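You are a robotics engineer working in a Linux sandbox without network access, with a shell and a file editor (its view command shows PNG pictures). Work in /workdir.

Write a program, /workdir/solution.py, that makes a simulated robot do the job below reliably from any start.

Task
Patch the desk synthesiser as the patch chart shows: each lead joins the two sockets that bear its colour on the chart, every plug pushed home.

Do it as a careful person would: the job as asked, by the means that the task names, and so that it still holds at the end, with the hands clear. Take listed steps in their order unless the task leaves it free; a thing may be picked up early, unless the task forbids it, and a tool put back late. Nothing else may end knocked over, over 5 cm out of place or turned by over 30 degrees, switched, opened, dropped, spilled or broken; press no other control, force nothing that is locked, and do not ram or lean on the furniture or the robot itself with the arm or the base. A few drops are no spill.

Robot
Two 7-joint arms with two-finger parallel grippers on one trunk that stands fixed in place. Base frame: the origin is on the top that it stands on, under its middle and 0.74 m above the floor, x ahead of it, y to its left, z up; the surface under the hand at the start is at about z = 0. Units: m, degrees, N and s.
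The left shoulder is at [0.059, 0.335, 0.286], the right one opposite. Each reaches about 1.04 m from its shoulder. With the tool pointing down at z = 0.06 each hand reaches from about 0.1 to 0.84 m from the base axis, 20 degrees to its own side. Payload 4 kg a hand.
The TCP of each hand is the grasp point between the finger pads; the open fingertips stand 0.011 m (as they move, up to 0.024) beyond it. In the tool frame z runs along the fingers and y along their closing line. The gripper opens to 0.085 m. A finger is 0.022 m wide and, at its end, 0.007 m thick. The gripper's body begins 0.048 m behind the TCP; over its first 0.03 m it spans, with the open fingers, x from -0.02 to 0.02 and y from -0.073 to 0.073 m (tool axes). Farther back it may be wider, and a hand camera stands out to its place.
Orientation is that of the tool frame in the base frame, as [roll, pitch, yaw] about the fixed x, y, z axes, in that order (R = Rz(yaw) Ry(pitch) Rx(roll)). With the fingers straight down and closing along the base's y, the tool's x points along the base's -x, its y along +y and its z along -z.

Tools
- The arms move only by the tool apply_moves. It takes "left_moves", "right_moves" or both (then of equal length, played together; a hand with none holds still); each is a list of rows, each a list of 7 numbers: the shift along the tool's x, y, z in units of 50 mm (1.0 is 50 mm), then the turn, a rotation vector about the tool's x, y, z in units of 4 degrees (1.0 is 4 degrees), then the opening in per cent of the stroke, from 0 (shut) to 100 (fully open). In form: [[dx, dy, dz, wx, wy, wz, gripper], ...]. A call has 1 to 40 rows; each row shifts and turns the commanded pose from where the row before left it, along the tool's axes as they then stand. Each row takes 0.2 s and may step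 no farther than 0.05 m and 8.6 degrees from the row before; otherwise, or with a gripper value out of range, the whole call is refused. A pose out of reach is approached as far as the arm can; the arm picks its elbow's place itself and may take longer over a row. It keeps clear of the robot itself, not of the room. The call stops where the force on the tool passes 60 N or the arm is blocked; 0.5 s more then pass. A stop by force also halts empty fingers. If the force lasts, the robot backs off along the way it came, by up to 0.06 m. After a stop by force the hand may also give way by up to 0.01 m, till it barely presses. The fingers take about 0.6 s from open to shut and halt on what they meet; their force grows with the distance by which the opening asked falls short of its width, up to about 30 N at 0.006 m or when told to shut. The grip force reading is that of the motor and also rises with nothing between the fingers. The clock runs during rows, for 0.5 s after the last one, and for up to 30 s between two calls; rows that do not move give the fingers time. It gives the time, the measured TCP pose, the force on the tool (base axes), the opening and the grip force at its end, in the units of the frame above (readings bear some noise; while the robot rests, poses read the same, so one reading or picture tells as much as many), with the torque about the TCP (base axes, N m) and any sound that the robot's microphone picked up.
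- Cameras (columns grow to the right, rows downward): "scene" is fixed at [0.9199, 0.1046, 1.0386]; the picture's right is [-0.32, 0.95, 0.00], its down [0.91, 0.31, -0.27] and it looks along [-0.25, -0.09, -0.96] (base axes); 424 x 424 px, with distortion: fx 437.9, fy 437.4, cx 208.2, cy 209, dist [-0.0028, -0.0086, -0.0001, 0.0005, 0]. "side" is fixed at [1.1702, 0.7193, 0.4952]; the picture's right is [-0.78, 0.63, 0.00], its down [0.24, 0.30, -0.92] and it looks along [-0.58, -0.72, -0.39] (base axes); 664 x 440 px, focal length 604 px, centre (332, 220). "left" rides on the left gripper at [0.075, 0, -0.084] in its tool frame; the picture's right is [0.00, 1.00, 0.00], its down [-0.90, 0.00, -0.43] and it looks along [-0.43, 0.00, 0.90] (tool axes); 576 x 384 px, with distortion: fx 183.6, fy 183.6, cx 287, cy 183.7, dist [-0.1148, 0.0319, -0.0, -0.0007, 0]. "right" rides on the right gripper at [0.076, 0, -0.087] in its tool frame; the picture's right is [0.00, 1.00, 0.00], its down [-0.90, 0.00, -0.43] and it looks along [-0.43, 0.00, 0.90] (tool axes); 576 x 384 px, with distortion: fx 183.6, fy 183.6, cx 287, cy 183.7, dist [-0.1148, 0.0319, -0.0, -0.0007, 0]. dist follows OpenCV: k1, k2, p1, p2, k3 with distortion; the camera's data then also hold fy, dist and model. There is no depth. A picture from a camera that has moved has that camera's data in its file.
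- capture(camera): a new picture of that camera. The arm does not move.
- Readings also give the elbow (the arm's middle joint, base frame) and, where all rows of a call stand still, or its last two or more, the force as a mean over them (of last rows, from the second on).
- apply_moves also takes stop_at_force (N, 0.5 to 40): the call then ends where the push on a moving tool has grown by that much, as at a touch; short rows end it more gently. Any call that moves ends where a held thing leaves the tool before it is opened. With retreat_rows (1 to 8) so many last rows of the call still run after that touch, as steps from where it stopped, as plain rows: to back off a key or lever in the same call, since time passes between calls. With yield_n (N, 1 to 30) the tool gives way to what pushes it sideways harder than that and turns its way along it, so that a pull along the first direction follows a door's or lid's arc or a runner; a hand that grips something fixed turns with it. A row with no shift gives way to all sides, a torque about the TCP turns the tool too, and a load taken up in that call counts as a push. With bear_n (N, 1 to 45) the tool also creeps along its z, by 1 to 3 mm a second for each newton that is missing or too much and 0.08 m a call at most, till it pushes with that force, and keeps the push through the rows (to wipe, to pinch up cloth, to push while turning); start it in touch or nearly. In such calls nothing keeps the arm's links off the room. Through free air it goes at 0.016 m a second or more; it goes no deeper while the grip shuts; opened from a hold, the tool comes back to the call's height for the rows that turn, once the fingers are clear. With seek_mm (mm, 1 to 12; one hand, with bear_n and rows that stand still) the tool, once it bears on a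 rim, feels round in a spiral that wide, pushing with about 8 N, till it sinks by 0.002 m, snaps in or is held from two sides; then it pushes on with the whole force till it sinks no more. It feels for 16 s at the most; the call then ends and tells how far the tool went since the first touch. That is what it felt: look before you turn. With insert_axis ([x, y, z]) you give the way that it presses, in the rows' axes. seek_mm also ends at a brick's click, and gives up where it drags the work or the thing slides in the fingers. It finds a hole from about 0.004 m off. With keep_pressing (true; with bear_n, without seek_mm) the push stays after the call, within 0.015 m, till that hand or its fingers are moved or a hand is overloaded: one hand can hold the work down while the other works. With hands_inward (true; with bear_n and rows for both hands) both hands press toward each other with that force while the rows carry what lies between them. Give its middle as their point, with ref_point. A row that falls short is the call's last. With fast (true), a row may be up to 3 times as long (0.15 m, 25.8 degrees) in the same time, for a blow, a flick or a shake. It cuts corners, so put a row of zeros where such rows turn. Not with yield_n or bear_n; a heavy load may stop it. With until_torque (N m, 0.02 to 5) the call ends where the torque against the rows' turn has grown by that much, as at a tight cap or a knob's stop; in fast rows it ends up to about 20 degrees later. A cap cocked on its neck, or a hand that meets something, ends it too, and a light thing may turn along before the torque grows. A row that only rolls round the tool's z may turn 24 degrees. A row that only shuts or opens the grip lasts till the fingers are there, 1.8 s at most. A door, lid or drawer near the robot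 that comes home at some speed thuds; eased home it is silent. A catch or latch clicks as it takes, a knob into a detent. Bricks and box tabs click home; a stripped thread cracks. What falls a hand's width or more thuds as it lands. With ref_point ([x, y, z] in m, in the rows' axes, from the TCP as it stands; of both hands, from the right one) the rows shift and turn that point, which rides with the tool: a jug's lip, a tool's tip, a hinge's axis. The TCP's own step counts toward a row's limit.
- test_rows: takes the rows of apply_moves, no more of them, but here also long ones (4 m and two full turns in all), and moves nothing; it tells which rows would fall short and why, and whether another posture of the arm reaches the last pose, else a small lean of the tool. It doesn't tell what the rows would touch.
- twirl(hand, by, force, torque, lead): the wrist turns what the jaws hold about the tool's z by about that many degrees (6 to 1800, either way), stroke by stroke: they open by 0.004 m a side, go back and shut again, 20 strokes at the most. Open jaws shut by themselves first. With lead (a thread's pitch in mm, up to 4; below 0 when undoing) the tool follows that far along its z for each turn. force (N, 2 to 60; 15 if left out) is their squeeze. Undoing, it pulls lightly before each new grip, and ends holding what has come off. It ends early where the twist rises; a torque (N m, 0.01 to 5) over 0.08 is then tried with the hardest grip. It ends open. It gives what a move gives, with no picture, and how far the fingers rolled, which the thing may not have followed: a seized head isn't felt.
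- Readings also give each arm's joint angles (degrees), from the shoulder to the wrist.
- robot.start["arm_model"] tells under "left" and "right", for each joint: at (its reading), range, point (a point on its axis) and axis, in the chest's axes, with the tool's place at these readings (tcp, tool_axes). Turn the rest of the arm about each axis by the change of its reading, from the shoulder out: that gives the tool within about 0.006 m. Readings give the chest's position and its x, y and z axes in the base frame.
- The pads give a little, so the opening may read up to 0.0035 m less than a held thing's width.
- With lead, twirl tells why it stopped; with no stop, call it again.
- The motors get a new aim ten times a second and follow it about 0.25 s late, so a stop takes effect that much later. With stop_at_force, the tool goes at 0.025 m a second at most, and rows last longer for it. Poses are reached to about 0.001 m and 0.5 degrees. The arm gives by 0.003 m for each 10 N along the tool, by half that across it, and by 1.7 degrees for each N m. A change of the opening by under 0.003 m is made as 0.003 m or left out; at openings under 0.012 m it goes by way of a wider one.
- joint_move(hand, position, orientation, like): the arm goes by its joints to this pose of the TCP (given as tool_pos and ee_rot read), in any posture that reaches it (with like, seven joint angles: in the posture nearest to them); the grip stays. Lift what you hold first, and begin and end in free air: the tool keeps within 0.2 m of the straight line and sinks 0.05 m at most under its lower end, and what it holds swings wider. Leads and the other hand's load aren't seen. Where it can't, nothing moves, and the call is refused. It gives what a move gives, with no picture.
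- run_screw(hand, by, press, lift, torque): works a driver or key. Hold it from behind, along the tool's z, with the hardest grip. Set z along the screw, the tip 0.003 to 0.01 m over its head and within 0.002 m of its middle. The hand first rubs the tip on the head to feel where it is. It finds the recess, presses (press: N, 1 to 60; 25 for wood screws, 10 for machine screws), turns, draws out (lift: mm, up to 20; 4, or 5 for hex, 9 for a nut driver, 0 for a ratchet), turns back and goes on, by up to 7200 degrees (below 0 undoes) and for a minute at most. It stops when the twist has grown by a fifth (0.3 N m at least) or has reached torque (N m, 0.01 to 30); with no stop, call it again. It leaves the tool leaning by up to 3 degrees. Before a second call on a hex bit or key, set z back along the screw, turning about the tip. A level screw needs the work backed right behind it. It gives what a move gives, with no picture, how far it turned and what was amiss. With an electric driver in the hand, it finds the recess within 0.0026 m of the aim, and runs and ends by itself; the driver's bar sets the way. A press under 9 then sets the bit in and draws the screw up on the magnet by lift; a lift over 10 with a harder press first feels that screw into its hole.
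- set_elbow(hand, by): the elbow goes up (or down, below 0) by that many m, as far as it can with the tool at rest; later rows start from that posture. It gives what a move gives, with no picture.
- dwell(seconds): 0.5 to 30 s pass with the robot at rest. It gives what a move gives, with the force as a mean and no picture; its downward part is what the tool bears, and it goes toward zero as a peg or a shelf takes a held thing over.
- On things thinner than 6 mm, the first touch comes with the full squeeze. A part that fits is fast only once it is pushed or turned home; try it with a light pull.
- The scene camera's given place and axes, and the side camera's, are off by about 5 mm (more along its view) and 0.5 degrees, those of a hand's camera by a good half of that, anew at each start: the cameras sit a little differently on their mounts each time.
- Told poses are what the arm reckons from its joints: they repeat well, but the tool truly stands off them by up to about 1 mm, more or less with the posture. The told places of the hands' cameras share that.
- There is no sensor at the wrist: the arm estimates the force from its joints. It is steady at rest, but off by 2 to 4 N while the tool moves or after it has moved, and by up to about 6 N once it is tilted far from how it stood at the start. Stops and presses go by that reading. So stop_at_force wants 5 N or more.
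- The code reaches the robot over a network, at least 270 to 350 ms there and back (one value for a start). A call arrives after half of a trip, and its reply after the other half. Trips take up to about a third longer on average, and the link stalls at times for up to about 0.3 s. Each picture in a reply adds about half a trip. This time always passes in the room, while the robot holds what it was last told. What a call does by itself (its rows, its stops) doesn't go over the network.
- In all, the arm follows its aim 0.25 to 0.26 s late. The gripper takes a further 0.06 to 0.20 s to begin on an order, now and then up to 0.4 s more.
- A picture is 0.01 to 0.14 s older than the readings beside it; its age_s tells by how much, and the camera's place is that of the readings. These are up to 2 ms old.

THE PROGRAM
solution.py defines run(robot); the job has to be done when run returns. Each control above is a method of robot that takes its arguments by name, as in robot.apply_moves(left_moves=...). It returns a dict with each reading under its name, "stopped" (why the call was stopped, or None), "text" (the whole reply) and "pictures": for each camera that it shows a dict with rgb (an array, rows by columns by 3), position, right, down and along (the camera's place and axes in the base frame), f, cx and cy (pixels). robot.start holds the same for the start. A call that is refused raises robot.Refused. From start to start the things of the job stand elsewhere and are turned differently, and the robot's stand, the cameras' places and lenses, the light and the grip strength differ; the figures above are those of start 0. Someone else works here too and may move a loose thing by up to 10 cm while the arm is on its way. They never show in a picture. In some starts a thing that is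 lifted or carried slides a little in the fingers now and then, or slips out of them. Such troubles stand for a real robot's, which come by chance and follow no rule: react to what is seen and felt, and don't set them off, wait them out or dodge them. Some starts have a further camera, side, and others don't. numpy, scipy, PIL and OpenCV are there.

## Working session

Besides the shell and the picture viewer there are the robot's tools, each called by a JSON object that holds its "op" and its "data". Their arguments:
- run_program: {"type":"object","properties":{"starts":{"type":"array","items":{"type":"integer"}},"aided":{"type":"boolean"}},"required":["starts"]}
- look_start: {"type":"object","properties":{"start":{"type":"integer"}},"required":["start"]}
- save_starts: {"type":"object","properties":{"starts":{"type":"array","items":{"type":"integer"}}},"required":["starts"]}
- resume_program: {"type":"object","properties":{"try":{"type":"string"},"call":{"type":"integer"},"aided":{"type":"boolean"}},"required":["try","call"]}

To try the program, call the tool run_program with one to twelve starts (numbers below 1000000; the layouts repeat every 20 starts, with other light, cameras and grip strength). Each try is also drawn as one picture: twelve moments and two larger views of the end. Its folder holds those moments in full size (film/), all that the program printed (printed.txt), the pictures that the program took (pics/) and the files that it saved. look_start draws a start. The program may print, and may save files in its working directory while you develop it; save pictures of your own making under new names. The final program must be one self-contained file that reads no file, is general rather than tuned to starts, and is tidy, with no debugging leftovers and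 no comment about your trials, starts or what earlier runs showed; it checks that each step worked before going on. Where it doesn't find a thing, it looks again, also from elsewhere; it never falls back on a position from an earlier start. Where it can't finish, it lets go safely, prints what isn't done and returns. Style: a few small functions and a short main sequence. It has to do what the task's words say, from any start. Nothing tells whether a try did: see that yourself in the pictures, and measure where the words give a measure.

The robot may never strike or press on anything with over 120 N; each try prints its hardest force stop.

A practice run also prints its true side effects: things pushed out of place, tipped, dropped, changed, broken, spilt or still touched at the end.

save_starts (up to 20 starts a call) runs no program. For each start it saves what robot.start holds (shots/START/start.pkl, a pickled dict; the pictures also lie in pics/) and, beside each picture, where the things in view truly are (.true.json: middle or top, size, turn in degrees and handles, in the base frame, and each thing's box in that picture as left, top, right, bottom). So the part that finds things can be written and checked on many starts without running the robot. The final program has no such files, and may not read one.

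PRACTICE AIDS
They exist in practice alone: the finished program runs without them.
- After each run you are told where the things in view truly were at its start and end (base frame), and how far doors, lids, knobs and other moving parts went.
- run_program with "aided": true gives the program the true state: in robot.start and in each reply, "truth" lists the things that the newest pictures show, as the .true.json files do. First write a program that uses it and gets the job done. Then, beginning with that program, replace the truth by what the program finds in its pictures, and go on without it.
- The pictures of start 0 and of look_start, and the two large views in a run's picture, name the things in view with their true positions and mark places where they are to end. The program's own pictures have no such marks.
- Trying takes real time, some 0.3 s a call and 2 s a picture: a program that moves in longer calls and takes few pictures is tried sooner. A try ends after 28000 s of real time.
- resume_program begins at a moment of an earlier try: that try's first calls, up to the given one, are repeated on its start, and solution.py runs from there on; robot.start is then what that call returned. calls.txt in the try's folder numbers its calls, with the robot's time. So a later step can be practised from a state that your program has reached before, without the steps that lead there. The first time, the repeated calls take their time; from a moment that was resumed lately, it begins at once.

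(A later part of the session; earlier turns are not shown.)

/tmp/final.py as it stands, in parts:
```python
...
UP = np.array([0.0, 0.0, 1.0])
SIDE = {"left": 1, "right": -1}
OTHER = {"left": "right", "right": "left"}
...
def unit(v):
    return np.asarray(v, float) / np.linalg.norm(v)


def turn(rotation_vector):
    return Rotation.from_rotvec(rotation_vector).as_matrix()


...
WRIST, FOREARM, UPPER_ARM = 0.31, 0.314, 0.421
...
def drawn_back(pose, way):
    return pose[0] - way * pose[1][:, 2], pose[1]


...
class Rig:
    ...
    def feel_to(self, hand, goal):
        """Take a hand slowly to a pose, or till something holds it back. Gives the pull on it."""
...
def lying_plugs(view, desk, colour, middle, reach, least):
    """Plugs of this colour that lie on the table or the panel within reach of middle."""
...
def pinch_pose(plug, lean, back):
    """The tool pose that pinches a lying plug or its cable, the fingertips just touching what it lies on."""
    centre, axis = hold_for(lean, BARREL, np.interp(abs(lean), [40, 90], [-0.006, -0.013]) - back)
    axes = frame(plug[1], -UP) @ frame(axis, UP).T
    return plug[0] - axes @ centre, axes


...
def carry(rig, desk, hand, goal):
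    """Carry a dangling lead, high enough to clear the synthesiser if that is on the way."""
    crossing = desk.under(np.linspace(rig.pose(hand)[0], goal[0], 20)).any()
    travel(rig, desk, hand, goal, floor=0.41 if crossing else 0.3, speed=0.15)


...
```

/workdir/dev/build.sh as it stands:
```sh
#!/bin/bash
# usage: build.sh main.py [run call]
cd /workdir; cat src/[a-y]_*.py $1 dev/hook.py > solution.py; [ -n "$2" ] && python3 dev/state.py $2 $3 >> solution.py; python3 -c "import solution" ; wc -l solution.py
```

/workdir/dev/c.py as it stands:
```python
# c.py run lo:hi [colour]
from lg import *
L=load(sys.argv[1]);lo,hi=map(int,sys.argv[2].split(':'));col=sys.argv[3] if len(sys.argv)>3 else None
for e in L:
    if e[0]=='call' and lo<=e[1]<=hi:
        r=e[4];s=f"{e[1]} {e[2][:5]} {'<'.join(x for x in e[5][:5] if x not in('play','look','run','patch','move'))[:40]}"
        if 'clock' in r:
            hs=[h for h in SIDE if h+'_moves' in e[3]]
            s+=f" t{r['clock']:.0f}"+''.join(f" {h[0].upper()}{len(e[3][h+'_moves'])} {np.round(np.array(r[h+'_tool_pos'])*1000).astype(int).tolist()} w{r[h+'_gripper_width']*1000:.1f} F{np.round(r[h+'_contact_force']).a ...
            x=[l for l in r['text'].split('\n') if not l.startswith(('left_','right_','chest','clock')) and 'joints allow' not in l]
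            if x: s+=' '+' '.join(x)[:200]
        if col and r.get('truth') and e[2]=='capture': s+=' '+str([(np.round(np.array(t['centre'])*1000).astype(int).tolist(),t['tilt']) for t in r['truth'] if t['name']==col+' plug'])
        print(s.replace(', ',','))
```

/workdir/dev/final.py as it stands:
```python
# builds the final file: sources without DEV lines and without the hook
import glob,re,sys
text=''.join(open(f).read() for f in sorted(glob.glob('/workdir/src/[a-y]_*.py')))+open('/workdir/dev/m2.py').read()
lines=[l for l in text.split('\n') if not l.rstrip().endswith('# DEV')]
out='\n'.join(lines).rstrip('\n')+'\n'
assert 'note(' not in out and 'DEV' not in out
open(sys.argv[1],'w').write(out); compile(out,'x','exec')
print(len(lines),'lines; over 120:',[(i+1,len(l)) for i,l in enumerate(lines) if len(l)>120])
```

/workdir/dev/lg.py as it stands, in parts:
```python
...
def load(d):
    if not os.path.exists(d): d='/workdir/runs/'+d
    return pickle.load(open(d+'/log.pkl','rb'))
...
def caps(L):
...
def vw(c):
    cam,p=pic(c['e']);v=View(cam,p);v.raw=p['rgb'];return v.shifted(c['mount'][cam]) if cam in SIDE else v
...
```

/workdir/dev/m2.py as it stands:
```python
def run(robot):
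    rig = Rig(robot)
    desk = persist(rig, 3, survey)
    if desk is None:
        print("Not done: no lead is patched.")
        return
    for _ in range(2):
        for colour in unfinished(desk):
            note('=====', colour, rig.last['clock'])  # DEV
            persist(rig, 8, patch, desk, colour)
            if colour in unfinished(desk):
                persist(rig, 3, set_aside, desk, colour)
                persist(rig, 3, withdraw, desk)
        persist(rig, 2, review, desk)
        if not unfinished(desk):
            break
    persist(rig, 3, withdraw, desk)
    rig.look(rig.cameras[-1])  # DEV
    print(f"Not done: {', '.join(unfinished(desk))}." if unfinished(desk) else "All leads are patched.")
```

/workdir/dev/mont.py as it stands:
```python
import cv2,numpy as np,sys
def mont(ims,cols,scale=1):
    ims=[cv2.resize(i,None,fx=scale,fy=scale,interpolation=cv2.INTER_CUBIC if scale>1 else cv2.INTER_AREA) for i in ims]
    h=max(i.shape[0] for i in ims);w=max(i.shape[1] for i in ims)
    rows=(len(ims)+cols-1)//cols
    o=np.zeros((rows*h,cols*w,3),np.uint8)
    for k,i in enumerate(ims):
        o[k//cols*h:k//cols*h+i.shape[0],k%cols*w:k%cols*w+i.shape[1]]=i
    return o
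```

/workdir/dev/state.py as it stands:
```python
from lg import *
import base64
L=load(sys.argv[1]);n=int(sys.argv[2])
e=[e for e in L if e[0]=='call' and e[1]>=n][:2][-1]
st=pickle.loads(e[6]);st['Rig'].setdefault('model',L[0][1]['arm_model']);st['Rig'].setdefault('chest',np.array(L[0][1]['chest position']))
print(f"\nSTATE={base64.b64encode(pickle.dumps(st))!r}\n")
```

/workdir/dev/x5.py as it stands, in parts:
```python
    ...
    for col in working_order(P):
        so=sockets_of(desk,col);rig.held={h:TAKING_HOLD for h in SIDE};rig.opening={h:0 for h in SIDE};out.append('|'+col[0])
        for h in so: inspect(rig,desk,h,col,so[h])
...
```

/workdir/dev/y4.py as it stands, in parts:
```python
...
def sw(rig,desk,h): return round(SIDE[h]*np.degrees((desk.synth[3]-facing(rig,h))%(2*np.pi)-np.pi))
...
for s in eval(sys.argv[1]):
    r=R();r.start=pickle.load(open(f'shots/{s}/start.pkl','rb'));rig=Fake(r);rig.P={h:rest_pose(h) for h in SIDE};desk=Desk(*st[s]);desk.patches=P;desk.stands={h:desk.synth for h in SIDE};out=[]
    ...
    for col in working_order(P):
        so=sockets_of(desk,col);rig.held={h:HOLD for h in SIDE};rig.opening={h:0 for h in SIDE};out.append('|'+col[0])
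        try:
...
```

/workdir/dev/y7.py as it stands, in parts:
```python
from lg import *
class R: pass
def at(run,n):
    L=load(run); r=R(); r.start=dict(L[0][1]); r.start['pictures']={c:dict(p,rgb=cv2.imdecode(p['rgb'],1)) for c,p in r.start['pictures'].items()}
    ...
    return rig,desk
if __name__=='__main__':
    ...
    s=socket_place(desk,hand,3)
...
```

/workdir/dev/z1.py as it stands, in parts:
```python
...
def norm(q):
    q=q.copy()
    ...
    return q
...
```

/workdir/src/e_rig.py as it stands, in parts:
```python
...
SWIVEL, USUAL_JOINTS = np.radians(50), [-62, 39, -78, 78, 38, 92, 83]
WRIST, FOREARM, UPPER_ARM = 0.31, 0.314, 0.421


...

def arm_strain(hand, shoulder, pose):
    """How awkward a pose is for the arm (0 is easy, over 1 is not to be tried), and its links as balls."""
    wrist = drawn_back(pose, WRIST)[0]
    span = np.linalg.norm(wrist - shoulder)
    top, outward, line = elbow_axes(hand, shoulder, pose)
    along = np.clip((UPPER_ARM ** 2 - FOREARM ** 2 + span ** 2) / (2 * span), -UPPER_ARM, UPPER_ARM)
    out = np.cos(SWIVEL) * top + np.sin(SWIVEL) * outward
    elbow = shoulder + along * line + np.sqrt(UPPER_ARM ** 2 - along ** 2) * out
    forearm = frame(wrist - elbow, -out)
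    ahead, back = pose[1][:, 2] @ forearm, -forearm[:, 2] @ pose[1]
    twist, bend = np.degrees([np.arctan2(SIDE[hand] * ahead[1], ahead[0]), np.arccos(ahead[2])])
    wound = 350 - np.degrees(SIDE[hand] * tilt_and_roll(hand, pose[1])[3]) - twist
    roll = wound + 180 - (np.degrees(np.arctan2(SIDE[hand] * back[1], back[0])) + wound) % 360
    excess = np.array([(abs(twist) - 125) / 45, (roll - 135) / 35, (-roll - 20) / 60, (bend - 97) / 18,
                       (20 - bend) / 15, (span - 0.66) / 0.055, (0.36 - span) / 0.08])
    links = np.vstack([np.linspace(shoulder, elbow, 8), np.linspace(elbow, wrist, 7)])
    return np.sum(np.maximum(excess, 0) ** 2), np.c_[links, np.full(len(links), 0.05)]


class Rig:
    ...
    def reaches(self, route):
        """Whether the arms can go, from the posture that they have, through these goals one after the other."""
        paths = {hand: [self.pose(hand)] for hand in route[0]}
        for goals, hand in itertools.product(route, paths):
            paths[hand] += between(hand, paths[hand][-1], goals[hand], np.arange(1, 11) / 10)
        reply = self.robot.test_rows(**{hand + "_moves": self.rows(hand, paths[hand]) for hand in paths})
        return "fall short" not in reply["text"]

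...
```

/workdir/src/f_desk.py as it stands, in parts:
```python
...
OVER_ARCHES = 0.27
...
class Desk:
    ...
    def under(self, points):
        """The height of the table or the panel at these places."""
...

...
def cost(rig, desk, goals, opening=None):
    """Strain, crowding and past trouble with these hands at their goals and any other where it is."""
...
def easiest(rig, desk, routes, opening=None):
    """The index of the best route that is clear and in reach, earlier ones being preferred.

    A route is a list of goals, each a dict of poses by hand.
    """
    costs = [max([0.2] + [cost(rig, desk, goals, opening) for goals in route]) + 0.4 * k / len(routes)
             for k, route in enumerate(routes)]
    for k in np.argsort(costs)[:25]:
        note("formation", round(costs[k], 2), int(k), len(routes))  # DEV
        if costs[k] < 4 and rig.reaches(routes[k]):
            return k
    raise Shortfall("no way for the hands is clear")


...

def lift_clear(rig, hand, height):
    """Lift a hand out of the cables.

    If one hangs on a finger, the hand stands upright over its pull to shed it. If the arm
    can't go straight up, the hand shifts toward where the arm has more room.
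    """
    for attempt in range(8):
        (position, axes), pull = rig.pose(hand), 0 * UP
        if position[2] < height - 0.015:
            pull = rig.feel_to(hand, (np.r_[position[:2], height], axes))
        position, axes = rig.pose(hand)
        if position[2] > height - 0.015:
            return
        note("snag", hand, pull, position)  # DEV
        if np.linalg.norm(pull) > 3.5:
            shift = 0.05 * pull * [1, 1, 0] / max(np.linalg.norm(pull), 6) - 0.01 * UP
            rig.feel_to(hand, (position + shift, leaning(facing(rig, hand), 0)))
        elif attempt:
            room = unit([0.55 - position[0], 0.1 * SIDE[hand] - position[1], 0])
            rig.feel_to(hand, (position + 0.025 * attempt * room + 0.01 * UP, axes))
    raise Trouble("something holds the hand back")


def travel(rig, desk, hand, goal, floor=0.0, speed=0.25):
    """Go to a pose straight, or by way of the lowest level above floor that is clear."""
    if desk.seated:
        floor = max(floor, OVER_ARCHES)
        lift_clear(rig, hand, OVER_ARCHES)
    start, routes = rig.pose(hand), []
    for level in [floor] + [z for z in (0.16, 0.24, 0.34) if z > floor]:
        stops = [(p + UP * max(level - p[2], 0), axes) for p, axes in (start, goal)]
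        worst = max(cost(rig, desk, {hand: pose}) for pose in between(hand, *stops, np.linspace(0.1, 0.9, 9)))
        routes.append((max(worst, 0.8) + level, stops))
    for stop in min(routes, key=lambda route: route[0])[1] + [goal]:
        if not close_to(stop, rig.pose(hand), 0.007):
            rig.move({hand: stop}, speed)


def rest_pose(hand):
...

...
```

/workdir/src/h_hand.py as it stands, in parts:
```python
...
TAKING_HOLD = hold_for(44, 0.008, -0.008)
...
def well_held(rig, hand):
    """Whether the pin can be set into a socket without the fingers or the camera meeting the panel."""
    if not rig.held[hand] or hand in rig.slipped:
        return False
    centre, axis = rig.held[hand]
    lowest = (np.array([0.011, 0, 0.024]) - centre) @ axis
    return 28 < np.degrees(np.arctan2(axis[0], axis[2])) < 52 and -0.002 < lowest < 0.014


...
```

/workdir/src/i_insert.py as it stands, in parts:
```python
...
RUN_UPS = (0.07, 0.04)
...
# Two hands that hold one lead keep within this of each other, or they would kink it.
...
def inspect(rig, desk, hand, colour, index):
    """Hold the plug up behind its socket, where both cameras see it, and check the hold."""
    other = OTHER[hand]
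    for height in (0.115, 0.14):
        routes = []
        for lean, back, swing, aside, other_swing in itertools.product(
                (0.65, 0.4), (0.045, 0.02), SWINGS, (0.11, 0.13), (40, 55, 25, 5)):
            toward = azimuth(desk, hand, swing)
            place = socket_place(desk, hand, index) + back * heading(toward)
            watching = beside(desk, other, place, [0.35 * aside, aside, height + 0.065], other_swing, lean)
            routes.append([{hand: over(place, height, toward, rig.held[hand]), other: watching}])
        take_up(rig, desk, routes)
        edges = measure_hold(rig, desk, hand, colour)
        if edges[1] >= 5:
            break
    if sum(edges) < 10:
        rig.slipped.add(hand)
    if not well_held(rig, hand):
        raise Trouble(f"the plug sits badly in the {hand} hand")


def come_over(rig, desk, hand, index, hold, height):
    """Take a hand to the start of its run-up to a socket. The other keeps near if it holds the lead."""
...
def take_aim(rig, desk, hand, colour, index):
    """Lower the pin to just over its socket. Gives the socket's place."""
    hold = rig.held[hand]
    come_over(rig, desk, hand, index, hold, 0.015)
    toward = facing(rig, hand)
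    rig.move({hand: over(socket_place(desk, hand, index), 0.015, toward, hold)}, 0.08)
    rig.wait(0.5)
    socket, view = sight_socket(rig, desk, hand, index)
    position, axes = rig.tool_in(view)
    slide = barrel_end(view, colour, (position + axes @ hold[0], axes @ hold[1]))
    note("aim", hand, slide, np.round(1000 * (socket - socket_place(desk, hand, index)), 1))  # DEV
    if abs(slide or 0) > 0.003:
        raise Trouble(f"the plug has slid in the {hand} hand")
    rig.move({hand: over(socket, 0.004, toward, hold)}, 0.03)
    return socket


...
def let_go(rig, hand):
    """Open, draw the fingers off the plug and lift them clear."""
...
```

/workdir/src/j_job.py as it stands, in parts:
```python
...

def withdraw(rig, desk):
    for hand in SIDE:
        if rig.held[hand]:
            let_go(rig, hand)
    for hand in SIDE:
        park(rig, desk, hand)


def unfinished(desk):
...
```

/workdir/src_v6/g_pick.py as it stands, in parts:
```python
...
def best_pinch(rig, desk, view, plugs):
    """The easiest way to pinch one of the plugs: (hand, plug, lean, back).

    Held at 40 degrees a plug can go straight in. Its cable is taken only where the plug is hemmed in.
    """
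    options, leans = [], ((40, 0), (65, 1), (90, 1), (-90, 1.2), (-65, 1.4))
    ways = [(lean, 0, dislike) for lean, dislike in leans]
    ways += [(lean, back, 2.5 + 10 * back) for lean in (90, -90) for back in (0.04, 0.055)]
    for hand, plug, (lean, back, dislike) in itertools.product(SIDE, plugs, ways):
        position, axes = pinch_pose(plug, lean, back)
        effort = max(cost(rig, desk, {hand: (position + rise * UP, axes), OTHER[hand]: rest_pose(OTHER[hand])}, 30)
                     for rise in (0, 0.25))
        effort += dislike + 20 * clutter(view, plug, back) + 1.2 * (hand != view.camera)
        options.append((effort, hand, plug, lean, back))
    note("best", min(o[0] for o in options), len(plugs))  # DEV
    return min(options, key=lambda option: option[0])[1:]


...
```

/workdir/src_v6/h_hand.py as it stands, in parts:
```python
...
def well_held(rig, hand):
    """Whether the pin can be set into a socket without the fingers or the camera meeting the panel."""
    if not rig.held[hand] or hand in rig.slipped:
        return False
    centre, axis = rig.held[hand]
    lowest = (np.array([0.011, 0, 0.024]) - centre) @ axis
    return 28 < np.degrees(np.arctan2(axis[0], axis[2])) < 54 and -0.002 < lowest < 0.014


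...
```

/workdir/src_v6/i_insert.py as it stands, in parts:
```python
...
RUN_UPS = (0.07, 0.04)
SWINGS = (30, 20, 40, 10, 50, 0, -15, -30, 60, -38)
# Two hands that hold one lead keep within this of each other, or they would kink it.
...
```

```bash
cd /workdir && grep -n "in_reach\|< 54\|^SWINGS" src/*.py; python3 - <<'E'
import sys; sys.path.insert(0,'dev'); from ed import *
sub(H,'axis[2])) < 54 and','axis[2])) < 52 and')
sub(I,'SWINGS = (30, 20, 40, 10, 50, 0, -15, -30, 60, -38)','SWINGS = (30, 20, 40, 10, 50, 0, -15, -30, 60, -38, -46)')
s=open('dev/y4.py').read().replace("rig.held={h:TAKING_HOLD for h in SIDE}","rig.held={h:HOLD for h in SIDE}").replace("for s in eval(sys.argv[1]):","a=np.radians(float(sys.argv[2])) if len(sys.argv)>2 else None\nHOLD=TAKING_HOLD if a is None else (np.array([0.0006,0,0.0235]),np.array([np.sin(a),0,np.cos(a)]))\nfor s in eval(sys.argv[1]):")
open('dev/y4.py','w').write(s)
E
timeout 550 python3 dev/y4.py "[19,9,6,15,14]" 51.5
```

```text
src/h_hand.py:23:    return 28 < np.degrees(np.arctan2(axis[0], axis[2])) < 54 and -0.002 < lowest < 0.014
src/i_insert.py:5:SWINGS = (30, 20, 40, 10, 50, 0, -15, -30, 60, -38)
19 |p 0.2 0.2/30 0.3/-15 0.5/-15 0.6/60 |r 0.2 0.3/-15 0.2/20 0.8/60 1.4/-15 |o 0.2 0.2/10 0.3/-15 0.5/-15 1.4/10 |g 0.2 0.2/10 0.4/-15 2.8/60 0.5/-15 |b 0.2 0.2/0 0.4/-15 3.5/60 0.5/-15 |y 0.2 0.3/-15 0.3/0 5.1 7.6 8.4 8.7 10.1 10.3 10.9 12.9 12.9 12.9 12.9 12.9 13.0 13.0 13.1 13.1 13.1 13.2 13.3 13.3 13.3 13.6 13.7 13.9 16.1 FAIL 26
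9 |p 0.2 0.2/30 0.3/-15 0.4/-15 0.3/50 |r 0.2 0.2/0 0.2/30 0.5/50 1.3/60 |o 0.2 0.2/20 0.3/-15 0.3/-15 1.4/10 |g 0.2 0.2/20 0.4/-30 0.6/-30 0.2/10 |b 0.2 0.2/0 0.3/-15 0.6/-30 0.3/0 |y 0.2 0.3/-15 0.2/0 0.6/-30 0.3/-15 24
6 |p 0.2 0.2/30 0.3/-30 0.7/-30 0.3/50 |r 0.2 0.2/10 0.2/10 0.7/50 0.8/60 |o 0.2 0.2/30 0.3/-15 0.3/-15 1.4/10 |g 0.2 0.2/30 0.3/-30 0.4/-30 0.2/20 |b 0.2 0.2/10 0.3/-15 0.6/-30 0.2/10 |y 0.2 0.2/0 0.3/-15 0.7/-30 0.3/0 23
15 |p 0.2 0.3/40 0.2/10 0.6/10 0.5/40 |r 0.3 0.5/10 0.2/20 1.6/10 1.6/-15 |o 0.2 0.2/30 0.2/20 0.7/-30 1.5/10 |g 0.2 0.2/30 0.3/10 1.0/20 0.3/20 |b 0.2 0.5/20 0.4/20 0.8/-30 0.3/20 |y 0.3 0.5/20 0.5/20 0.5/-30 0.5/10 22
14 |p 0.2 0.2/30 0.3/-15 0.3/-15 0.3/50 |r 0.2 0.2/0 0.2/30 0.4/50 0.8/50 |o 0.2 0.2/30 0.2/0 0.3/-15 1.4/10 |g 0.2 0.2/20 0.3/-15 0.3/-15 0.2/10 |b 0.2 0.2/0 0.3/-15 0.3/-15 0.3/0 |y 0.2 0.3/-15 0.2/0 0.2/0 0.3/-15 23
```

```bash
cd /workdir && python3 - <<'E'
import sys; sys.path.insert(0,'dev'); from ed import *
sub(I,'SWINGS = (30, 20, 40, 10, 50, 0, -15, -30, 60, -38, -46)','SWINGS = (30, 20, 40, 10, 50, 0, -15, -30, 60, -38)')
sub(I,'''    come_over(rig, desk, hand, index, hold, 0.015)
    toward''','''    try:
        come_over(rig, desk, hand, index, hold, 0.015)
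    except Shortfall:
        if hold[1][0] > TAKING_HOLD[1][0]:  # taken anew, the plug needs less lean of the hand
            rig.slipped.add(hand)
        raise
    toward''')
sub(E,'''WRIST, FOREARM, UPPER_ARM = 0.31, 0.314, 0.421
''','''WRIST, FOREARM, UPPER_ARM, STRETCH = 0.31, 0.314, 0.421, 0.7
''')
sub(E,'''def arm_strain(hand''','''def within_stretch(shoulder, pose):
    """The pose with the wrist leaning toward the shoulder by as little as keeps the arm bent."""
    position, axes = pose
    pivot = unit(np.cross(shoulder - position, axes[:, 2]))
    for angle in np.arange(0, 0.6, 0.03):
        pose = position, turn(angle * pivot) @ axes
        if np.linalg.norm(drawn_back(pose, WRIST)[0] - shoulder) < STRETCH:
            break
    return pose


def arm_strain(hand''')
sub(F,'''def lift_clear(rig, hand, height):''','''def raised(rig, hand, pose, height):
    """A pose lifted to at least this height, and leaning if the arm needs that to get there."""
    return within_stretch(rig.shoulder[hand], (np.maximum(pose[0], [-np.inf, -np.inf, height]), pose[1]))


def lift_clear(rig, hand, height):''')
sub(F,'''        (position, axes), pull = rig.pose(hand), 0 * UP
        if position[2] < height - 0.015:
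            pull = rig.feel_to(hand, (np.r_[position[:2], height], axes))
''','''        low = rig.pose(hand)[0][2] < height - 0.015
        pull = rig.feel_to(hand, raised(rig, hand, rig.pose(hand), height)) if low else 0 * UP
''')
sub(F,'''        stops = [(p + UP * max(level - p[2], 0), axes) for p, axes in (start, goal)]
''','''        stops = [raised(rig, hand, pose, level) for pose in (start, goal)]
''')
sub(G,'''        position, axes = pinch_pose(plug, lean, back)
        effort = max(cost(rig, desk, {hand: (position + rise * UP, axes), OTHER[hand]: rest_pose(OTHER[hand])}, 30)
                     for rise in (0, 0.25))
''','''        pose = pinch_pose(plug, lean, back)
        effort = max(cost(rig, desk, {hand: goal, OTHER[hand]: rest_pose(OTHER[hand])}, 30)
                     for goal in (pose, raised(rig, hand, pose, OVER_ARCHES)))
''')
sub(J,'''    routes = []
    for y, x, swing in itertools.product((-0.28, 0.25)''','''    carry(rig, desk, hand, rest_pose(hand))
    routes = []
    for y, x, swing in itertools.product((-0.28, 0.25)''')
sub(J,'''def withdraw(rig, desk):
    for hand in SIDE:
        if rig.held[hand]:
            let_go(rig, hand)
''','''def withdraw(rig, desk):
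    """Set down whatever is still held, and take both hands clear."""
    for hand in SIDE:
        position, axes = rig.pose(hand)
        if rig.held[hand]:
            rig.feel_to(hand, (np.minimum(position, [np.inf, np.inf, desk.under(position) + 0.07]), axes))
            let_go(rig, hand)
''')
E
cat > dev/y8.py <<'E'
from y7 import *
for n,col in ((428,'orange'),(787,'yellow'),(208,'red'),(586,'blue')):
    rig,desk=at('035_start115',n); rig.unlucky=[]
    L=load('035_start115'); c=[c for c in caps(L) if c['n']==n][0]; v=vw(c)
    place={'orange':[0.31,-0.3,0],'yellow':[0.68,0,0],'red':[0.2,-0.16,0],'blue':[0.28,-0.2,0]}[col]
    plugs=lying_plugs(v,desk,col,np.array(place),0.16,0.65)[:2]; print(col,v.camera)
    for hand in SIDE:
        for plug in plugs:
            out=[]
            for lean in (40,65,90,-90,-65):
                pose=pinch_pose(plug,lean,0)
                out.append('%d: %.1f/%.1f'%(lean,*[cost(rig,desk,{hand:g,OTHER[hand]:rest_pose(OTHER[hand])},30) for g in (pose,raised(rig,hand,pose,0.27))]))
            print(' ',hand,plug[0][:2],out)
E
python3 dev/y8.py
```

```text
orange right
  left [ 0.326 -0.314] ['40: 68.4/52.6', '65: 22.5/4.3', '90: 4.2/4.1', '-90: 0.6/0.5', '-65: 19.5/0.3']
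  left [ 0.294 -0.284] ['40: 84.6/27.4', '65: 22.2/4.4', '90: 4.2/4.2', '-90: 0.0/0.5', '-65: 19.1/0.5']
  right [ 0.326 -0.314] ['40: 3.9/19.0', '65: 4.6/0.2', '90: 29.7/0.0', '-90: 110.9/1.5', '-65: 4.3/4.9']
  right [ 0.294 -0.284] ['40: 5.7/19.2', '65: 7.6/0.5', '90: 26.5/0.0', '-90: 103.6/1.0', '-65: 6.7/4.4']
yellow left
  left [ 0.69 -0.01] ['40: 50.8/2.4', '65: 20.2/0.4', '90: 1.8/0.4', '-90: 2.5/1.3', '-65: 20.5/1.1']
  left [0.668 0.028] ['40: 47.6/1.0', '65: 17.3/0.3', '90: 0.2/0.5', '-90: 1.1/1.3', '-65: 17.6/1.0']
  right [ 0.69 -0.01] ['40: 36.9/18.1', '65: 14.6/3.7', '90: 1.8/1.2', '-90: 0.8/0.4', '-65: 12.7/2.0']
  right [0.668 0.028] ['40: 36.5/17.7', '65: 14.2/3.3', '90: 1.6/1.0', '-90: 0.8/0.4', '-65: 12.6/1.9']
red right
  left [ 0.202 -0.142] ['40: 5.9/6.5', '65: 5.2/4.2', '90: 4.1/3.2', '-90: 0.0/0.0', '-65: 0.0/0.2']
  left [ 0.216 -0.184] ['40: 8.7/5.8', '65: 15.4/3.8', '90: 3.7/2.9', '-90: 0.0/0.0', '-65: 10.7/0.3']
  right [ 0.202 -0.142] ['40: 6.3/5.0', '65: 7.8/3.4', '90: 10.4/1.1', '-90: 66.3/0.0', '-65: 42.8/0.5']
  right [ 0.216 -0.184] ['40: 8.7/5.6', '65: 10.0/3.3', '90: 12.0/0.8', '-90: 69.0/0.0', '-65: 33.2/0.9']
blue right
  left [ 0.266 -0.192] ['40: 126.0/18.1', '65: 13.2/4.8', '90: 4.5/3.7', '-90: 0.0/0.0', '-65: 8.3/1.0']
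  left [ 0.296 -0.224] ['40: 108.7/18.0', '65: 5.6/4.5', '90: 4.0/3.3', '-90: 0.0/0.1', '-65: 1.3/1.1']
  right [ 0.266 -0.192] ['40: 496.2/21.8', '65: 13.6/1.1', '90: 18.3/0.2', '-90: 86.4/0.0', '-65: 60.2/0.8']
  right [ 0.296 -0.224] ['40: 69.6/22.3', '65: 16.6/0.7', '90: 20.9/0.0', '-90: 92.5/0.1', '-65: 72.6/1.0']
```

```bash
cd /workdir && dev/build.sh dev/m2.py && python3 dev/final.py /tmp/final.py
```

```text
1675 solution.py
1609 lines; over 120: []
```

{"op": "run_program", "data": {"starts": [135,155,175,119,86]}}

```text
start 135: the program ran to its end; ended at 2115 s after 1109 calls; force stops 0; side effects: none; picture: runs/036_start135/film.png
truly, at the start (base frame, m): red patch lead middle [0.124, -0.19, 0.002]; red plug middle [0.215, -0.185, 0.005], turned 115.0 degrees; red plug middle [0.202, -0.142, 0.005], turned 108.0 degrees; yellow patch lead middle [0.753, 0.055, 0.002]; yellow plug middle [0.689, -0.011, 0.005], turned 130.0 degrees; yellow plug middle [0.666, 0.027, 0.005], turned 126.0 degrees; blue patch lead middle [0.217, -0.269, 0.002]; blue plug middle [0.296, -0.224, 0.005], turned -51.0 degrees; blue plug middle [0.265, -0.192, 0.005], turned 137.0 degrees; green patch lead middle [0.569, 0.256, 0.002]; green plug middle [0.55, 0.167, 0.005], turned 156.0 degrees; green plug middle [0.51, 0.186, 0.005], turned -110.0 degrees; orange patch lead middle [0.252, -0.365, 0.002]; orange plug middle [0.327, -0.314, 0.005], turned 142.0 degrees; orange plug middle [0.295, -0.285, 0.005], turned 140.0 degrees; purple patch lead middle [0.678, 0.173, 0.002]
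truly, at the end (base frame, m): red patch lead middle [0.255, -0.347, 0.004]; red plug middle [0.36, -0.379, 0.005], turned 81.0 degrees; red plug middle [0.313, -0.33, 0.006], turned 53.0 degrees; yellow patch lead middle [0.429, -0.126, 0.099]; yellow plug middle [0.373, -0.159, 0.063], turned -113.0 degrees; yellow plug middle [0.426, -0.054, 0.063], turned -64.0 degrees; blue patch lead middle [0.442, -0.077, 0.084]; blue plug middle [0.413, -0.122, 0.063], turned -51.0 degrees; blue plug middle [0.467, -0.017, 0.063], turned -22.0 degrees; green patch lead middle [0.518, -0.05, 0.119]; green plug middle [0.454, -0.084, 0.063], turned -99.0 degrees; green plug middle [0.507, 0.02, 0.063], turned 124.0 degrees; orange patch lead middle [0.527, -0.093, 0.121]; orange plug middle [0.482, -0.114, 0.063], turned 160.0 degrees; orange plug middle [0.494, -0.047, 0.063], turned 133.0 degrees; purple patch lead middle [0.563, -0.058, 0.092]
patch: the dangling plug was missed
patch: no way for the hands is clear
patch: no way for the hands is clear
patch: the plug no longer stands in its socket
patch: no way for the hands is clear
patch: no way for the hands is clear
patch: no way for the hands is clear
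patch: no way for the hands is clear
patch: the plug sits badly in the right hand
patch: no way for the hands is clear
patch: no way for the hands is clear
patch: no way for the hands is clear
patch: no way for the hands is clear
patch: no way for the hands is clear
patch: no way for the hands is clear
patch: no way for the hands is clear
patch: no way for the hands is clear
Not done: red.

start 155: the program ran to its end; ended at 2902 s after 1552 calls; force stops 0; side effects: patch orange a is still touched; picture: runs/036_start155/film.png
truly, at the start (base frame, m): red patch lead middle [0.124, -0.19, 0.002]; red plug middle [0.215, -0.185, 0.005], turned 115.0 degrees; red plug middle [0.202, -0.142, 0.005], turned 108.0 degrees; yellow patch lead middle [0.753, 0.055, 0.002]; yellow plug middle [0.689, -0.011, 0.005], turned 130.0 degrees; yellow plug middle [0.666, 0.027, 0.005], turned 126.0 degrees; blue patch lead middle [0.217, -0.269, 0.002]; blue plug middle [0.296, -0.224, 0.005], turned -51.0 degrees; blue plug middle [0.265, -0.192, 0.005], turned 137.0 degrees; green patch lead middle [0.569, 0.256, 0.002]; green plug middle [0.55, 0.167, 0.005], turned 156.0 degrees; green plug middle [0.51, 0.186, 0.005], turned -110.0 degrees; orange patch lead middle [0.252, -0.365, 0.002]; orange plug middle [0.327, -0.314, 0.005], turned 142.0 degrees; orange plug middle [0.295, -0.285, 0.005], turned 140.0 degrees; purple patch lead middle [0.678, 0.173, 0.002]
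truly, at the end (base frame, m): red patch lead middle [0.438, -0.146, 0.137]; red plug middle [0.441, -0.152, 0.063], turned -29.0 degrees; red plug middle [0.401, -0.189, 0.063], turned -110.0 degrees; yellow patch lead middle [0.419, -0.132, 0.108]; yellow plug middle [0.373, -0.159, 0.063], turned -114.0 degrees; yellow plug middle [0.426, -0.054, 0.063], turned -56.0 degrees; blue patch lead middle [0.443, -0.078, 0.084]; blue plug middle [0.413, -0.122, 0.063], turned -47.0 degrees; blue plug middle [0.466, -0.017, 0.063], turned -19.0 degrees; green patch lead middle [0.52, -0.05, 0.115]; green plug middle [0.454, -0.084, 0.063], turned -120.0 degrees; green plug middle [0.507, 0.02, 0.063], turned 130.0 degrees; orange patch lead middle [0.512, -0.514, 0.239]; orange plug middle [0.479, -0.499, 0.315], turned -23.0 degrees; orange plug middle [0.512, -0.53, 0.163], turned -157.0 degrees; purple patch lead middle [0.562, -0.054, 0.089]
patch: the dangling plug was missed
patch: the plug slipped in the right hand
patch: no way for the hands is clear
patch: no way for the hands is clear
patch: no way for the hands is clear
patch: no way for the hands is clear
patch: no way for the hands is clear
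patch: the plug sits badly in the left hand
patch: the dangling plug was missed
patch: the dangling plug can't be seen
patch: the dangling plug can't be seen
patch: the plug sits badly in the right hand
patch: no way for the hands is clear
patch: no way for the hands is clear
patch: no way for the hands is clear
patch: no way for the hands is clear
patch: no way for the hands is clear
set_aside: no way for the hands is clear
                                      ^^^^^^^^^^^^^^^^^^^^^^^
KeyboardInterrupt

start 175: the program ran to its end; ended at 2048 s after 1115 calls; force stops 0; side effects: none; picture: runs/036_start175/film.png
truly, at the start (base frame, m): red patch lead middle [0.124, -0.19, 0.002]; red plug middle [0.215, -0.185, 0.005], turned 115.0 degrees; red plug middle [0.202, -0.142, 0.005], turned 108.0 degrees; yellow patch lead middle [0.753, 0.055, 0.002]; yellow plug middle [0.689, -0.011, 0.005], turned 130.0 degrees; yellow plug middle [0.666, 0.027, 0.005], turned 126.0 degrees; blue patch lead middle [0.217, -0.269, 0.002]; blue plug middle [0.296, -0.224, 0.005], turned -51.0 degrees; blue plug middle [0.265, -0.192, 0.005], turned 137.0 degrees; green patch lead middle [0.569, 0.256, 0.002]; green plug middle [0.55, 0.167, 0.005], turned 156.0 degrees; green plug middle [0.51, 0.186, 0.005], turned -110.0 degrees; orange patch lead middle [0.252, -0.365, 0.002]; orange plug middle [0.327, -0.314, 0.005], turned 142.0 degrees; orange plug middle [0.295, -0.285, 0.005], turned 140.0 degrees; purple patch lead middle [0.678, 0.173, 0.002]
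truly, at the end (base frame, m): red patch lead middle [0.406, -0.176, 0.084]; red plug middle [0.401, -0.189, 0.063], turned -61.0 degrees; red plug middle [0.441, -0.152, 0.063], turned -65.0 degrees; yellow patch lead middle [0.394, -0.111, 0.09]; yellow plug middle [0.373, -0.159, 0.063], turned -6.0 degrees; yellow plug middle [0.426, -0.054, 0.063], turned -63.0 degrees; blue patch lead middle [0.431, -0.058, 0.086]; blue plug middle [0.413, -0.122, 0.063], turned -51.0 degrees; blue plug middle [0.467, -0.017, 0.063], turned -55.0 degrees; green patch lead middle [0.486, -0.036, 0.143]; green plug middle [0.507, 0.021, 0.063], turned 142.0 degrees; green plug middle [0.454, -0.084, 0.063], turned -52.0 degrees; orange patch lead middle [0.518, -0.092, 0.135]; orange plug middle [0.482, -0.114, 0.063], turned 148.0 degrees; orange plug middle [0.494, -0.047, 0.063], turned 145.0 degrees; purple patch lead middle [0.531, -0.059, 0.084]
patch: the plug sits badly in the right hand
patch: the plug does not snap in
patch: the plug slipped in the right hand
patch: the plug slipped in the right hand
All leads are patched.

start 119: the program ran to its end; ended at 1466 s after 798 calls; force stops 0; side effects: none; picture: runs/036_start119/film.png
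truly, at the start (base frame, m): red patch lead middle [0.387, -0.286, 0.002]; red plug middle [0.433, -0.208, 0.005], turned 172.0 degrees; red plug middle [0.391, -0.195, 0.005], turned 165.0 degrees; yellow patch lead middle [0.632, 0.232, 0.002]; yellow plug middle [0.651, 0.143, 0.005], turned -174.0 degrees; yellow plug middle [0.607, 0.144, 0.005], turned -178.0 degrees; blue patch lead middle [0.533, -0.286, 0.002]; blue plug middle [0.525, -0.195, 0.005], turned 14.0 degrees; blue plug middle [0.483, -0.21, 0.005], turned -157.0 degrees; green patch lead middle [0.434, 0.336, 0.002]; green plug middle [0.43, 0.245, 0.005], turned 166.0 degrees; green plug middle [0.388, 0.258, 0.005], turned -100.0 degrees; orange patch lead middle [0.654, -0.22, 0.002]; orange plug middle [0.641, -0.13, 0.005], turned -154.0 degrees; orange plug middle [0.6, -0.147, 0.005], turned -156.0 degrees; purple patch lead middle [0.587, 0.332, 0.002]
truly, at the end (base frame, m): red patch lead middle [0.536, -0.073, 0.149]; red plug middle [0.525, -0.099, 0.063], turned 145.0 degrees; red plug middle [0.525, -0.044, 0.063], turned 172.0 degrees; yellow patch lead middle [0.477, -0.042, 0.144]; yellow plug middle [0.443, 0.011, 0.063], turned -158.0 degrees; yellow plug middle [0.484, -0.099, 0.063], turned -29.0 degrees; blue patch lead middle [0.465, 0.015, 0.144]; blue plug middle [0.484, -0.044, 0.063], turned 9.0 degrees; blue plug middle [0.443, 0.066, 0.063], turned -141.0 degrees; green patch lead middle [0.503, 0.087, 0.111]; green plug middle [0.484, 0.011, 0.063], turned -64.0 degrees; green plug middle [0.443, 0.121, 0.063], turned -157.0 degrees; orange patch lead middle [0.54, 0.055, 0.104]; orange plug middle [0.484, 0.066, 0.063], turned -83.0 degrees; orange plug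 middle [0.525, 0.011, 0.063], turned 177.0 degrees; purple patch lead middle [0.54, 0.126, 0.111]
patch: the plug slipped in the right hand
All leads are patched.

start 86: the program ran to its end; ended at 1546 s after 806 calls; force stops 0; side effects: none; picture: runs/036_start86/film.png
truly, at the start (base frame, m): red patch lead middle [0.425, -0.258, 0.002]; red plug middle [0.441, -0.169, 0.005], turned 6.0 degrees; red plug middle [0.398, -0.171, 0.005], turned -175.0 degrees; yellow patch lead middle [0.655, 0.319, 0.002]; yellow plug middle [0.672, 0.23, 0.005], turned -175.0 degrees; yellow plug middle [0.628, 0.232, 0.005], turned -180.0 degrees; blue patch lead middle [0.45, -0.267, 0.006]; blue plug middle [0.454, -0.179, 0.005], turned -12.0 degrees; blue plug middle [0.466, -0.181, 0.005], turned 2.0 degrees; green patch lead middle [0.438, 0.394, 0.002]; green plug middle [0.42, 0.304, 0.005], turned 157.0 degrees; green plug middle [0.38, 0.323, 0.005], turned -109.0 degrees; orange patch lead middle [0.541, -0.246, 0.002]; orange plug middle [0.601, -0.176, 0.005], turned -30.0 degrees; orange plug middle [0.561, -0.158, 0.005], turned 157.0 degrees; purple patch lead middle [0.512, 0.364, 0.002]
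truly, at the end (base frame, m): red patch lead middle [0.587, -0.035, 0.115]; red plug middle [0.545, 0.006, 0.063], turned -148.0 degrees; red plug middle [0.543, -0.049, 0.063], turned 4.0 degrees; yellow patch lead middle [0.494, 0.009, 0.145]; yellow plug middle [0.465, 0.064, 0.063], turned -169.0 degrees; yellow plug middle [0.502, -0.047, 0.063], turned -17.0 degrees; blue patch lead middle [0.515, 0.075, 0.136]; blue plug middle [0.467, 0.119, 0.063], turned -6.0 degrees; blue plug middle [0.504, 0.008, 0.063], turned 92.0 degrees; green patch lead middle [0.506, 0.123, 0.141]; green plug middle [0.469, 0.174, 0.063], turned -156.0 degrees; green plug middle [0.506, 0.063, 0.063], turned 24.0 degrees; orange patch lead middle [0.565, 0.105, 0.12]; orange plug middle [0.508, 0.118, 0.063], turned -81.0 degrees; orange plug middle [0.547, 0.061, 0.063], turned 155.0 degrees; purple patch lead middle [0.544, 0.155, 0.146]
All leads are patched.
```

```bash
cd /workdir; cat > dev/t1.py <<'E'
# troubles with the place in the program where they arose
from lg import *
L=load(sys.argv[1]); lo,hi=map(int,sys.argv[2].split(':')); n=0; st=None; form=None
for e in L:
    if e[0]=='call': n=e[1]; st=e[5]; txt=e[4]['text'] if e[2]=='test_rows' else ''
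    if e[0]=='note' and lo<=n<=hi:
        t=e[1]
        if t.startswith('formation'): form=form or t[10:]
        elif re.match('TROUBLE',t): print(n,t[8:60],'|','<'.join(x for x in st if x not in('play','move','look','persist','run','patch','reaches','easiest'))[:50],'| best',form,txt[:110]); form=None
        elif re.match('=====|pinch|dangling|hold|spot',t): print(n,re.sub(r'(\.\d\d)\d+',r'\1',t)[:100].replace(', ',',')); form=None
E
python3 dev/t1.py 036_start135 185:520
```

```text
196 ===== red 347.3
225 pinch red left [0.21,-0.18,0.00] [0.96,0.27,-0.00] [18] -90 0 0.00
231 spot left 1.08 (9,2)
241 dangling 0.91 [0.00,0.01,-0.00] [0.08,0.15,-0.98]
250 spot right 0.74 (9,0)
268 dangling 0.67 [-0.03,0.06,0.06] [-0.10,-0.33,-0.93]
276 patch the dangling plug was missed 509.5 | glide<take_dangling<hand_over<take_both | best 0.27 1 6 
285 spot right 0.74 (9,1)
297 dangling 0.92 [-0.05,0.01,0.02] [0.16,0.63,-0.75]
306 dangling 0.90 [0.0,0.00,0.0] [0.11,0.77,-0.62]
306 patch no way for the hands is clear 571.9 | find_dangling<hand_over<take_both | best 6.77 5 6 
306 spot right 0.74 (9,1)
325 dangling 0.91 [-0.05,0.01,0.02] [0.11,0.77,-0.62]
336 dangling 0.88 [0.0,0.0,0.0] [0.11,0.77,-0.62]
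336 patch no way for the hands is clear 625.7 | find_dangling<hand_over<take_both | best 13.2 3 6 
336 spot right 0.74 (9,1)
355 dangling 0.91 [-0.05,0.01,0.02] [0.11,0.77,-0.62]
368 dangling 0.89 [0.00,0.00,-0.00] [-0.05,0.65,-0.75]
398 hold right -1.7 [6,9] [-13.6,43.7,44.0] [-18.9,42.6,37.5]
402 hold left 0.0 [10,6] [-13.6,43.7,44.0] [-11.5,43.7,51.1]
434 patch the plug no longer stands in its socket 787.0 | grip<close_on_plug<slide_in<plug_in | best 1.48 91 808 
439 patch no way for the hands is clear 799.1 | grip<take_from_socket<pull_out | best 6.57 257 936 
440 patch no way for the hands is clear 803.1 | grip<take_from_socket<pull_out | best 6.57 257 936 
441 patch no way for the hands is clear 807.0 | grip<take_from_socket<pull_out | best 6.57 257 936 
442 patch no way for the hands is clear 810.9 | grip<take_from_socket<pull_out | best 6.57 257 936 
463 ===== orange 881.2
477 pinch orange right [0.32,-0.31,0.00] [0.66,0.74,0.00] [20] 90 0 -0.00
483 spot right 0.74 (9,0)
496 dangling 0.85 [0.00,-0.01,-0.00] [-0.17,0.0,-0.98]
505 spot left 0.74 (9,0)
```

```bash
cd /workdir && python3 dev/t1.py 036_start155 185:800 | head -60
```

```text
192 ===== red 340.8
219 pinch red left [0.21,-0.18,0.00] [0.95,0.28,-0.00] [20] -90 0 0.00
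225 spot left 1.11 (9,2)
235 dangling 0.96 [0.00,0.00,-0.00] [0.08,0.15,-0.98]
244 spot right 0.72 (9,0)
262 dangling 0.68 [-0.03,0.05,0.06] [-0.10,-0.33,-0.93]
271 patch the dangling plug was missed 492.7 | glide<take_dangling<hand_over<take_both | best 0.27 1 6 
271 spot right 0.72 (9,1)
292 dangling 0.85 [-0.05,0.01,0.01] [0.11,0.77,-0.62]
303 dangling 0.93 [0.00,0.0,0.0] [0.52,0.40,-0.75]
331 hold right 0.5 [9,4] [-13.6,43.7,44.0] [-16.1,43.8,38.9]
335 hold right 0.5 [5,8] [-16.1,43.8,38.9] [-16.0,44.1,38.9]
339 hold left -3.0 [9,11] [-13.6,43.7,44.0] [-18.0,41.9,43.3]
394 ===== orange 693.0
422 pinch orange left [0.29,-0.28,0.00] [0.66,0.75,-0.0] [21] -90 0 0.00
428 spot left 1.10 (9,2)
438 dangling 0.88 [0.00,-0.01,-0.00] [0.08,-0.15,-0.98]
447 patch the plug slipped in the right hand 805.5 | glide<take_up<side_by_side<hand_over<take_both | best 0.2 0 6 
447 spot left 1.10 (9,2)
464 dangling 0.85 [0.00,-0.00,0.01] [-0.25,0.44,-0.85]
471 dangling 0.88 [0.0,0.0,0.0] [-0.25,0.44,-0.85]
481 spot right 0.72 (9,0)
502 dangling 0.95 [-0.04,0.03,-0.00] [0.62,0.21,-0.75]
523 dangling 0.91 [0.0,0.00,0.00] [0.52,0.40,-0.75]
529 patch no way for the hands is clear 918.9 | take_dangling<hand_over<take_both | best 0.33 2 6 left hand would fall short: row 3, 4, 5, 6, 7, 8, 9, 10 (row 3: the arm would meet the robot's body; short by 
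529 spot right 0.72 (9,0)
551 dangling 0.97 [-0.04,0.03,-0.00] [0.62,0.21,-0.75]
563 dangling 0.95 [0.0,0.0,0.0] [0.62,0.21,-0.75]
567 patch no way for the hands is clear 984.1 | take_dangling<hand_over<take_both | best 1.1 0 6 left hand would fall short: row 4, 5, 6, 7, 8, 9, 10 (row 4: the arm would meet the robot's body; short by 0.0
567 spot right 0.72 (9,0)
586 dangling 0.97 [-0.04,0.03,-0.00] [0.62,0.21,-0.75]
600 dangling 0.91 [0.0,0.0,0.0] [0.62,0.21,-0.75]
605 patch no way for the hands is clear 1043.1 | take_dangling<hand_over<take_both | best 0.51 2 6 left hand would fall short: row 9, 10 (row 9: the arm would meet the robot's body; short by 0.006 m and 5.0 de
605 spot right 0.72 (9,0)
624 dangling 0.98 [-0.04,0.03,0.0] [0.52,0.40,-0.75]
641 dangling 0.91 [0.0,-0.00,-0.00] [0.52,0.40,-0.75]
646 patch no way for the hands is clear 1103.2 | take_dangling<hand_over<take_both | best 0.33 2 6 left hand would fall short: row 4, 5, 6, 7, 8, 9, 10 (row 4: the arm would meet the robot's body; short by 0.0
646 spot right 0.72 (9,0)
665 dangling 0.92 [-0.04,0.03,0.0] [0.65,0.42,-0.62]
671 patch no way for the hands is clear 1146.1 | take_up<turn_kink<hand_over<take_both | best 2.63 0 78 left hand would fall short: row 29, 30, 34, 35, 36, 37, 38, 39, 40 (row 29: the arm would meet the robot's bod
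671 spot right 0.74 (5,0)
685 dangling 0.96 [-0.05,0.03,-0.00] [0.62,0.21,-0.75]
695 dangling 0.96 [0.0,0.0,0.0] [0.62,0.21,-0.75]
718 hold right 2.0 [15,9] [-13.6,43.7,44.0] [-10.8,44.8,47.6]
722 hold left 1.5 [14,5] [-13.6,43.7,44.0] [-5.2,43.9,60.5]
722 patch the plug sits badly in the left hand 1235.7 | measure_hold<inspect | best None 
722 spot right 0.74 (5,0)
742 dangling 0.64 [0.04,0.07,0.03] [-0.28,-0.20,-0.93]
753 patch the dangling plug was missed 1286.0 | trim<glide<take_dangling<hand_over<take_both | best 0.2 0 6 
775 ===== green 1347.8
786 pinch green left [0.51,0.18,0.00] [-0.44,-0.89,-0.00] [21] 40 0 -0.00
792 spot left 0.74 (9,0)
```

```bash
cd /workdir && python3 dev/c.py 036_start155 236:266 none | cut -c1-140; python3 - <<'E'
import sys; sys.path.insert(0,'/workdir/dev')
from lg import *
for r in ('036_start135','036_start155','036_start175','035_start115'): print(r,list(load(r)[0][1]['pictures']))
E
python3 dev/t1.py 036_start175 185:1100 | grep -E "=====|pinch|dangling|patch" | cut -c1-120
```

```text
236 test_ reaches<easiest<take_dangling<hand_over<
237 apply glide<take_dangling<hand_over t440 R5 [535,96,175] w43.3 F[-1,0,1]
238 set_e trim<glide<take_dangling<hand_over t442
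239 captu take_dangling<hand_over<take_both
240 test_ reaches<easiest<take_dangling<hand_over<
241 apply glide<take_dangling<hand_over t445 R5 [554,121,177] w43.3 F[-1,0,-1]
242 apply grip<close_on_plug<take_dangling<hand_ov t447 R1 [554,120,177] w9.2 F[-1,0,-1]
243 test_ reaches<easiest<take_up<side_by_side<han
244 apply glide<take_up<side_by_side t450 L11 [561,189,270] w9.7 F[1,-2,0] R11 [561,59,271] w9.2 F[-1,1,-1]
245 test_ reaches<easiest<take_up<side_by_side<let
246 apply glide<take_up<side_by_side t452 L4 [561,188,270] w9.7 F[2,-2,0] R4 [561,58,270] w9.2 F[0,1,-1]
247 test_ reaches<easiest<take_up<side_by_side<let
248 apply glide<take_up<side_by_side t456 L11 [424,40,271] w9.7 F[0,0,-1] R11 [424,-91,269] w9.2 F[0,2,-1]
249 set_e trim<glide<take_up<side_by_side t458
250 apply glide<take_up<side_by_side t461 L11 [288,-111,270] w9.7 F[1,0,-1] R11 [287,-240,272] w9.2 F[0,1,1]
251 test_ reaches<easiest<take_up<drop_plug<let_da
252 apply glide<take_up<drop_plug t463 L7 [262,-147,270] w9.7 F[1,0,-4] R7 [196,-208,356] w9.2 F[0,1,0]
253 set_e trim<glide<take_up<drop_plug t465
254 apply glide<take_up<drop_plug t466 L4 [253,-160,269] w9.7 F[2,-1,-1] R4 [165,-198,384] w9.2 F[2,0,-1]
255 set_e trim<glide<take_up<drop_plug t468
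256 apply grip<drop_plug<let_dangle<hand_over t469 L1 [253,-160,269] w42.8 F[2,-1,-2]
257 apply glide<drop_plug<let_dangle t471 L4 [214,-113,269] w42.8 F[2,0,-2]
258 dwell wait<drop_plug<let_dangle<hand_over<take t475
259 apply glide<find_dangling<hand_over t476 L4 [296,-74,251] w42.8 F[1,-2,-1]
260 captu find_dangling<hand_over<take_both
261 apply glide<find_dangling<hand_over t479 L5 [192,-121,241] w42.8 F[2,-2,0]
262 captu find_dangling<hand_over<take_both
263 test_ reaches<easiest<take_dangling<hand_over<
264 apply glide<take_dangling<hand_over t484 L6 [168,-89,250] w42.8 F[0,-2,-1]
265 set_e trim<glide<take_dangling<hand_over t485
266 captu take_dangling<hand_over<take_both
036_start135 ['scene', 'right', 'left', 'side']
036_start155 ['scene', 'right', 'left', 'side']
036_start175 ['scene', 'right', 'left', 'side']
035_start115 ['scene', 'right', 'left', 'side']
222 patch the plug does not snap in 382.5 | nudge<relax<push_home<plug_in | best 0.2 0 20 
277 ===== red 474.5
295 pinch red left [0.20,-0.14,0.00] [0.95,0.29,-0.00] [23] -90 0 0.00
312 dangling 0.96 [0.00,-0.01,-0.00] [0.08,-0.15,-0.98]
336 dangling 0.98 [-0.04,0.03,-0.00] [0.52,0.40,-0.75]
343 dangling 0.94 [0.0,0.0,0.0] [0.52,0.40,-0.75]
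421 ===== orange 741.2
442 pinch orange right [0.32,-0.31,0.00] [0.66,0.74,0.0] [21] 90 0 -0.00
462 dangling 0.95 [0.00,-0.01,-0.00] [-0.08,-0.15,-0.98]
487 dangling 0.88 [-0.01,-0.00,0.00] [0.08,-0.15,-0.98]
569 ===== green 1014.7
585 pinch green left [0.55,0.16,0.00] [-0.42,-0.90,-0.00] [24] 40 0 0.00
602 dangling 0.97 [-0.00,0.03,-0.00] [-0.08,0.15,-0.98]
628 patch the plug slipped in the right hand 1133.5 | glide<come_over<take_aim<plug_in | best 0.23 80 944 
651 dangling 0.91 [-0.01,0.00,-0.00] [-0.08,0.15,-0.98]
727 ===== blue 1311.5
756 pinch blue left [0.26,-0.19,0.00] [0.71,0.69,-0.00] [24] -90 0 0.00
773 dangling 0.96 [0.00,-0.01,0.0] [0.08,-0.15,-0.98]
797 dangling 0.99 [-0.04,0.03,-0.00] [0.52,0.40,-0.75]
804 dangling 0.95 [0.0,0.0,0.0] [0.52,0.40,-0.75]
891 ===== yellow 1615.3
905 pinch yellow left [0.66,0.02,0.00] [-0.84,-0.54,0.00] [22] 90 0 -0.00
920 dangling 0.98 [0.00,-0.01,-0.00] [-0.08,-0.15,-0.98]
948 dangling 0.91 [0.0,0.01,-0.02] [-0.10,0.33,-0.93]
974 patch the plug slipped in the right hand 1772.0 | glide<come_over<take_aim<plug_in | best 0.51 25 944 
994 dangling 0.90 [-0.01,-0.01,-0.00] [-0.35,0.0,-0.93]
```

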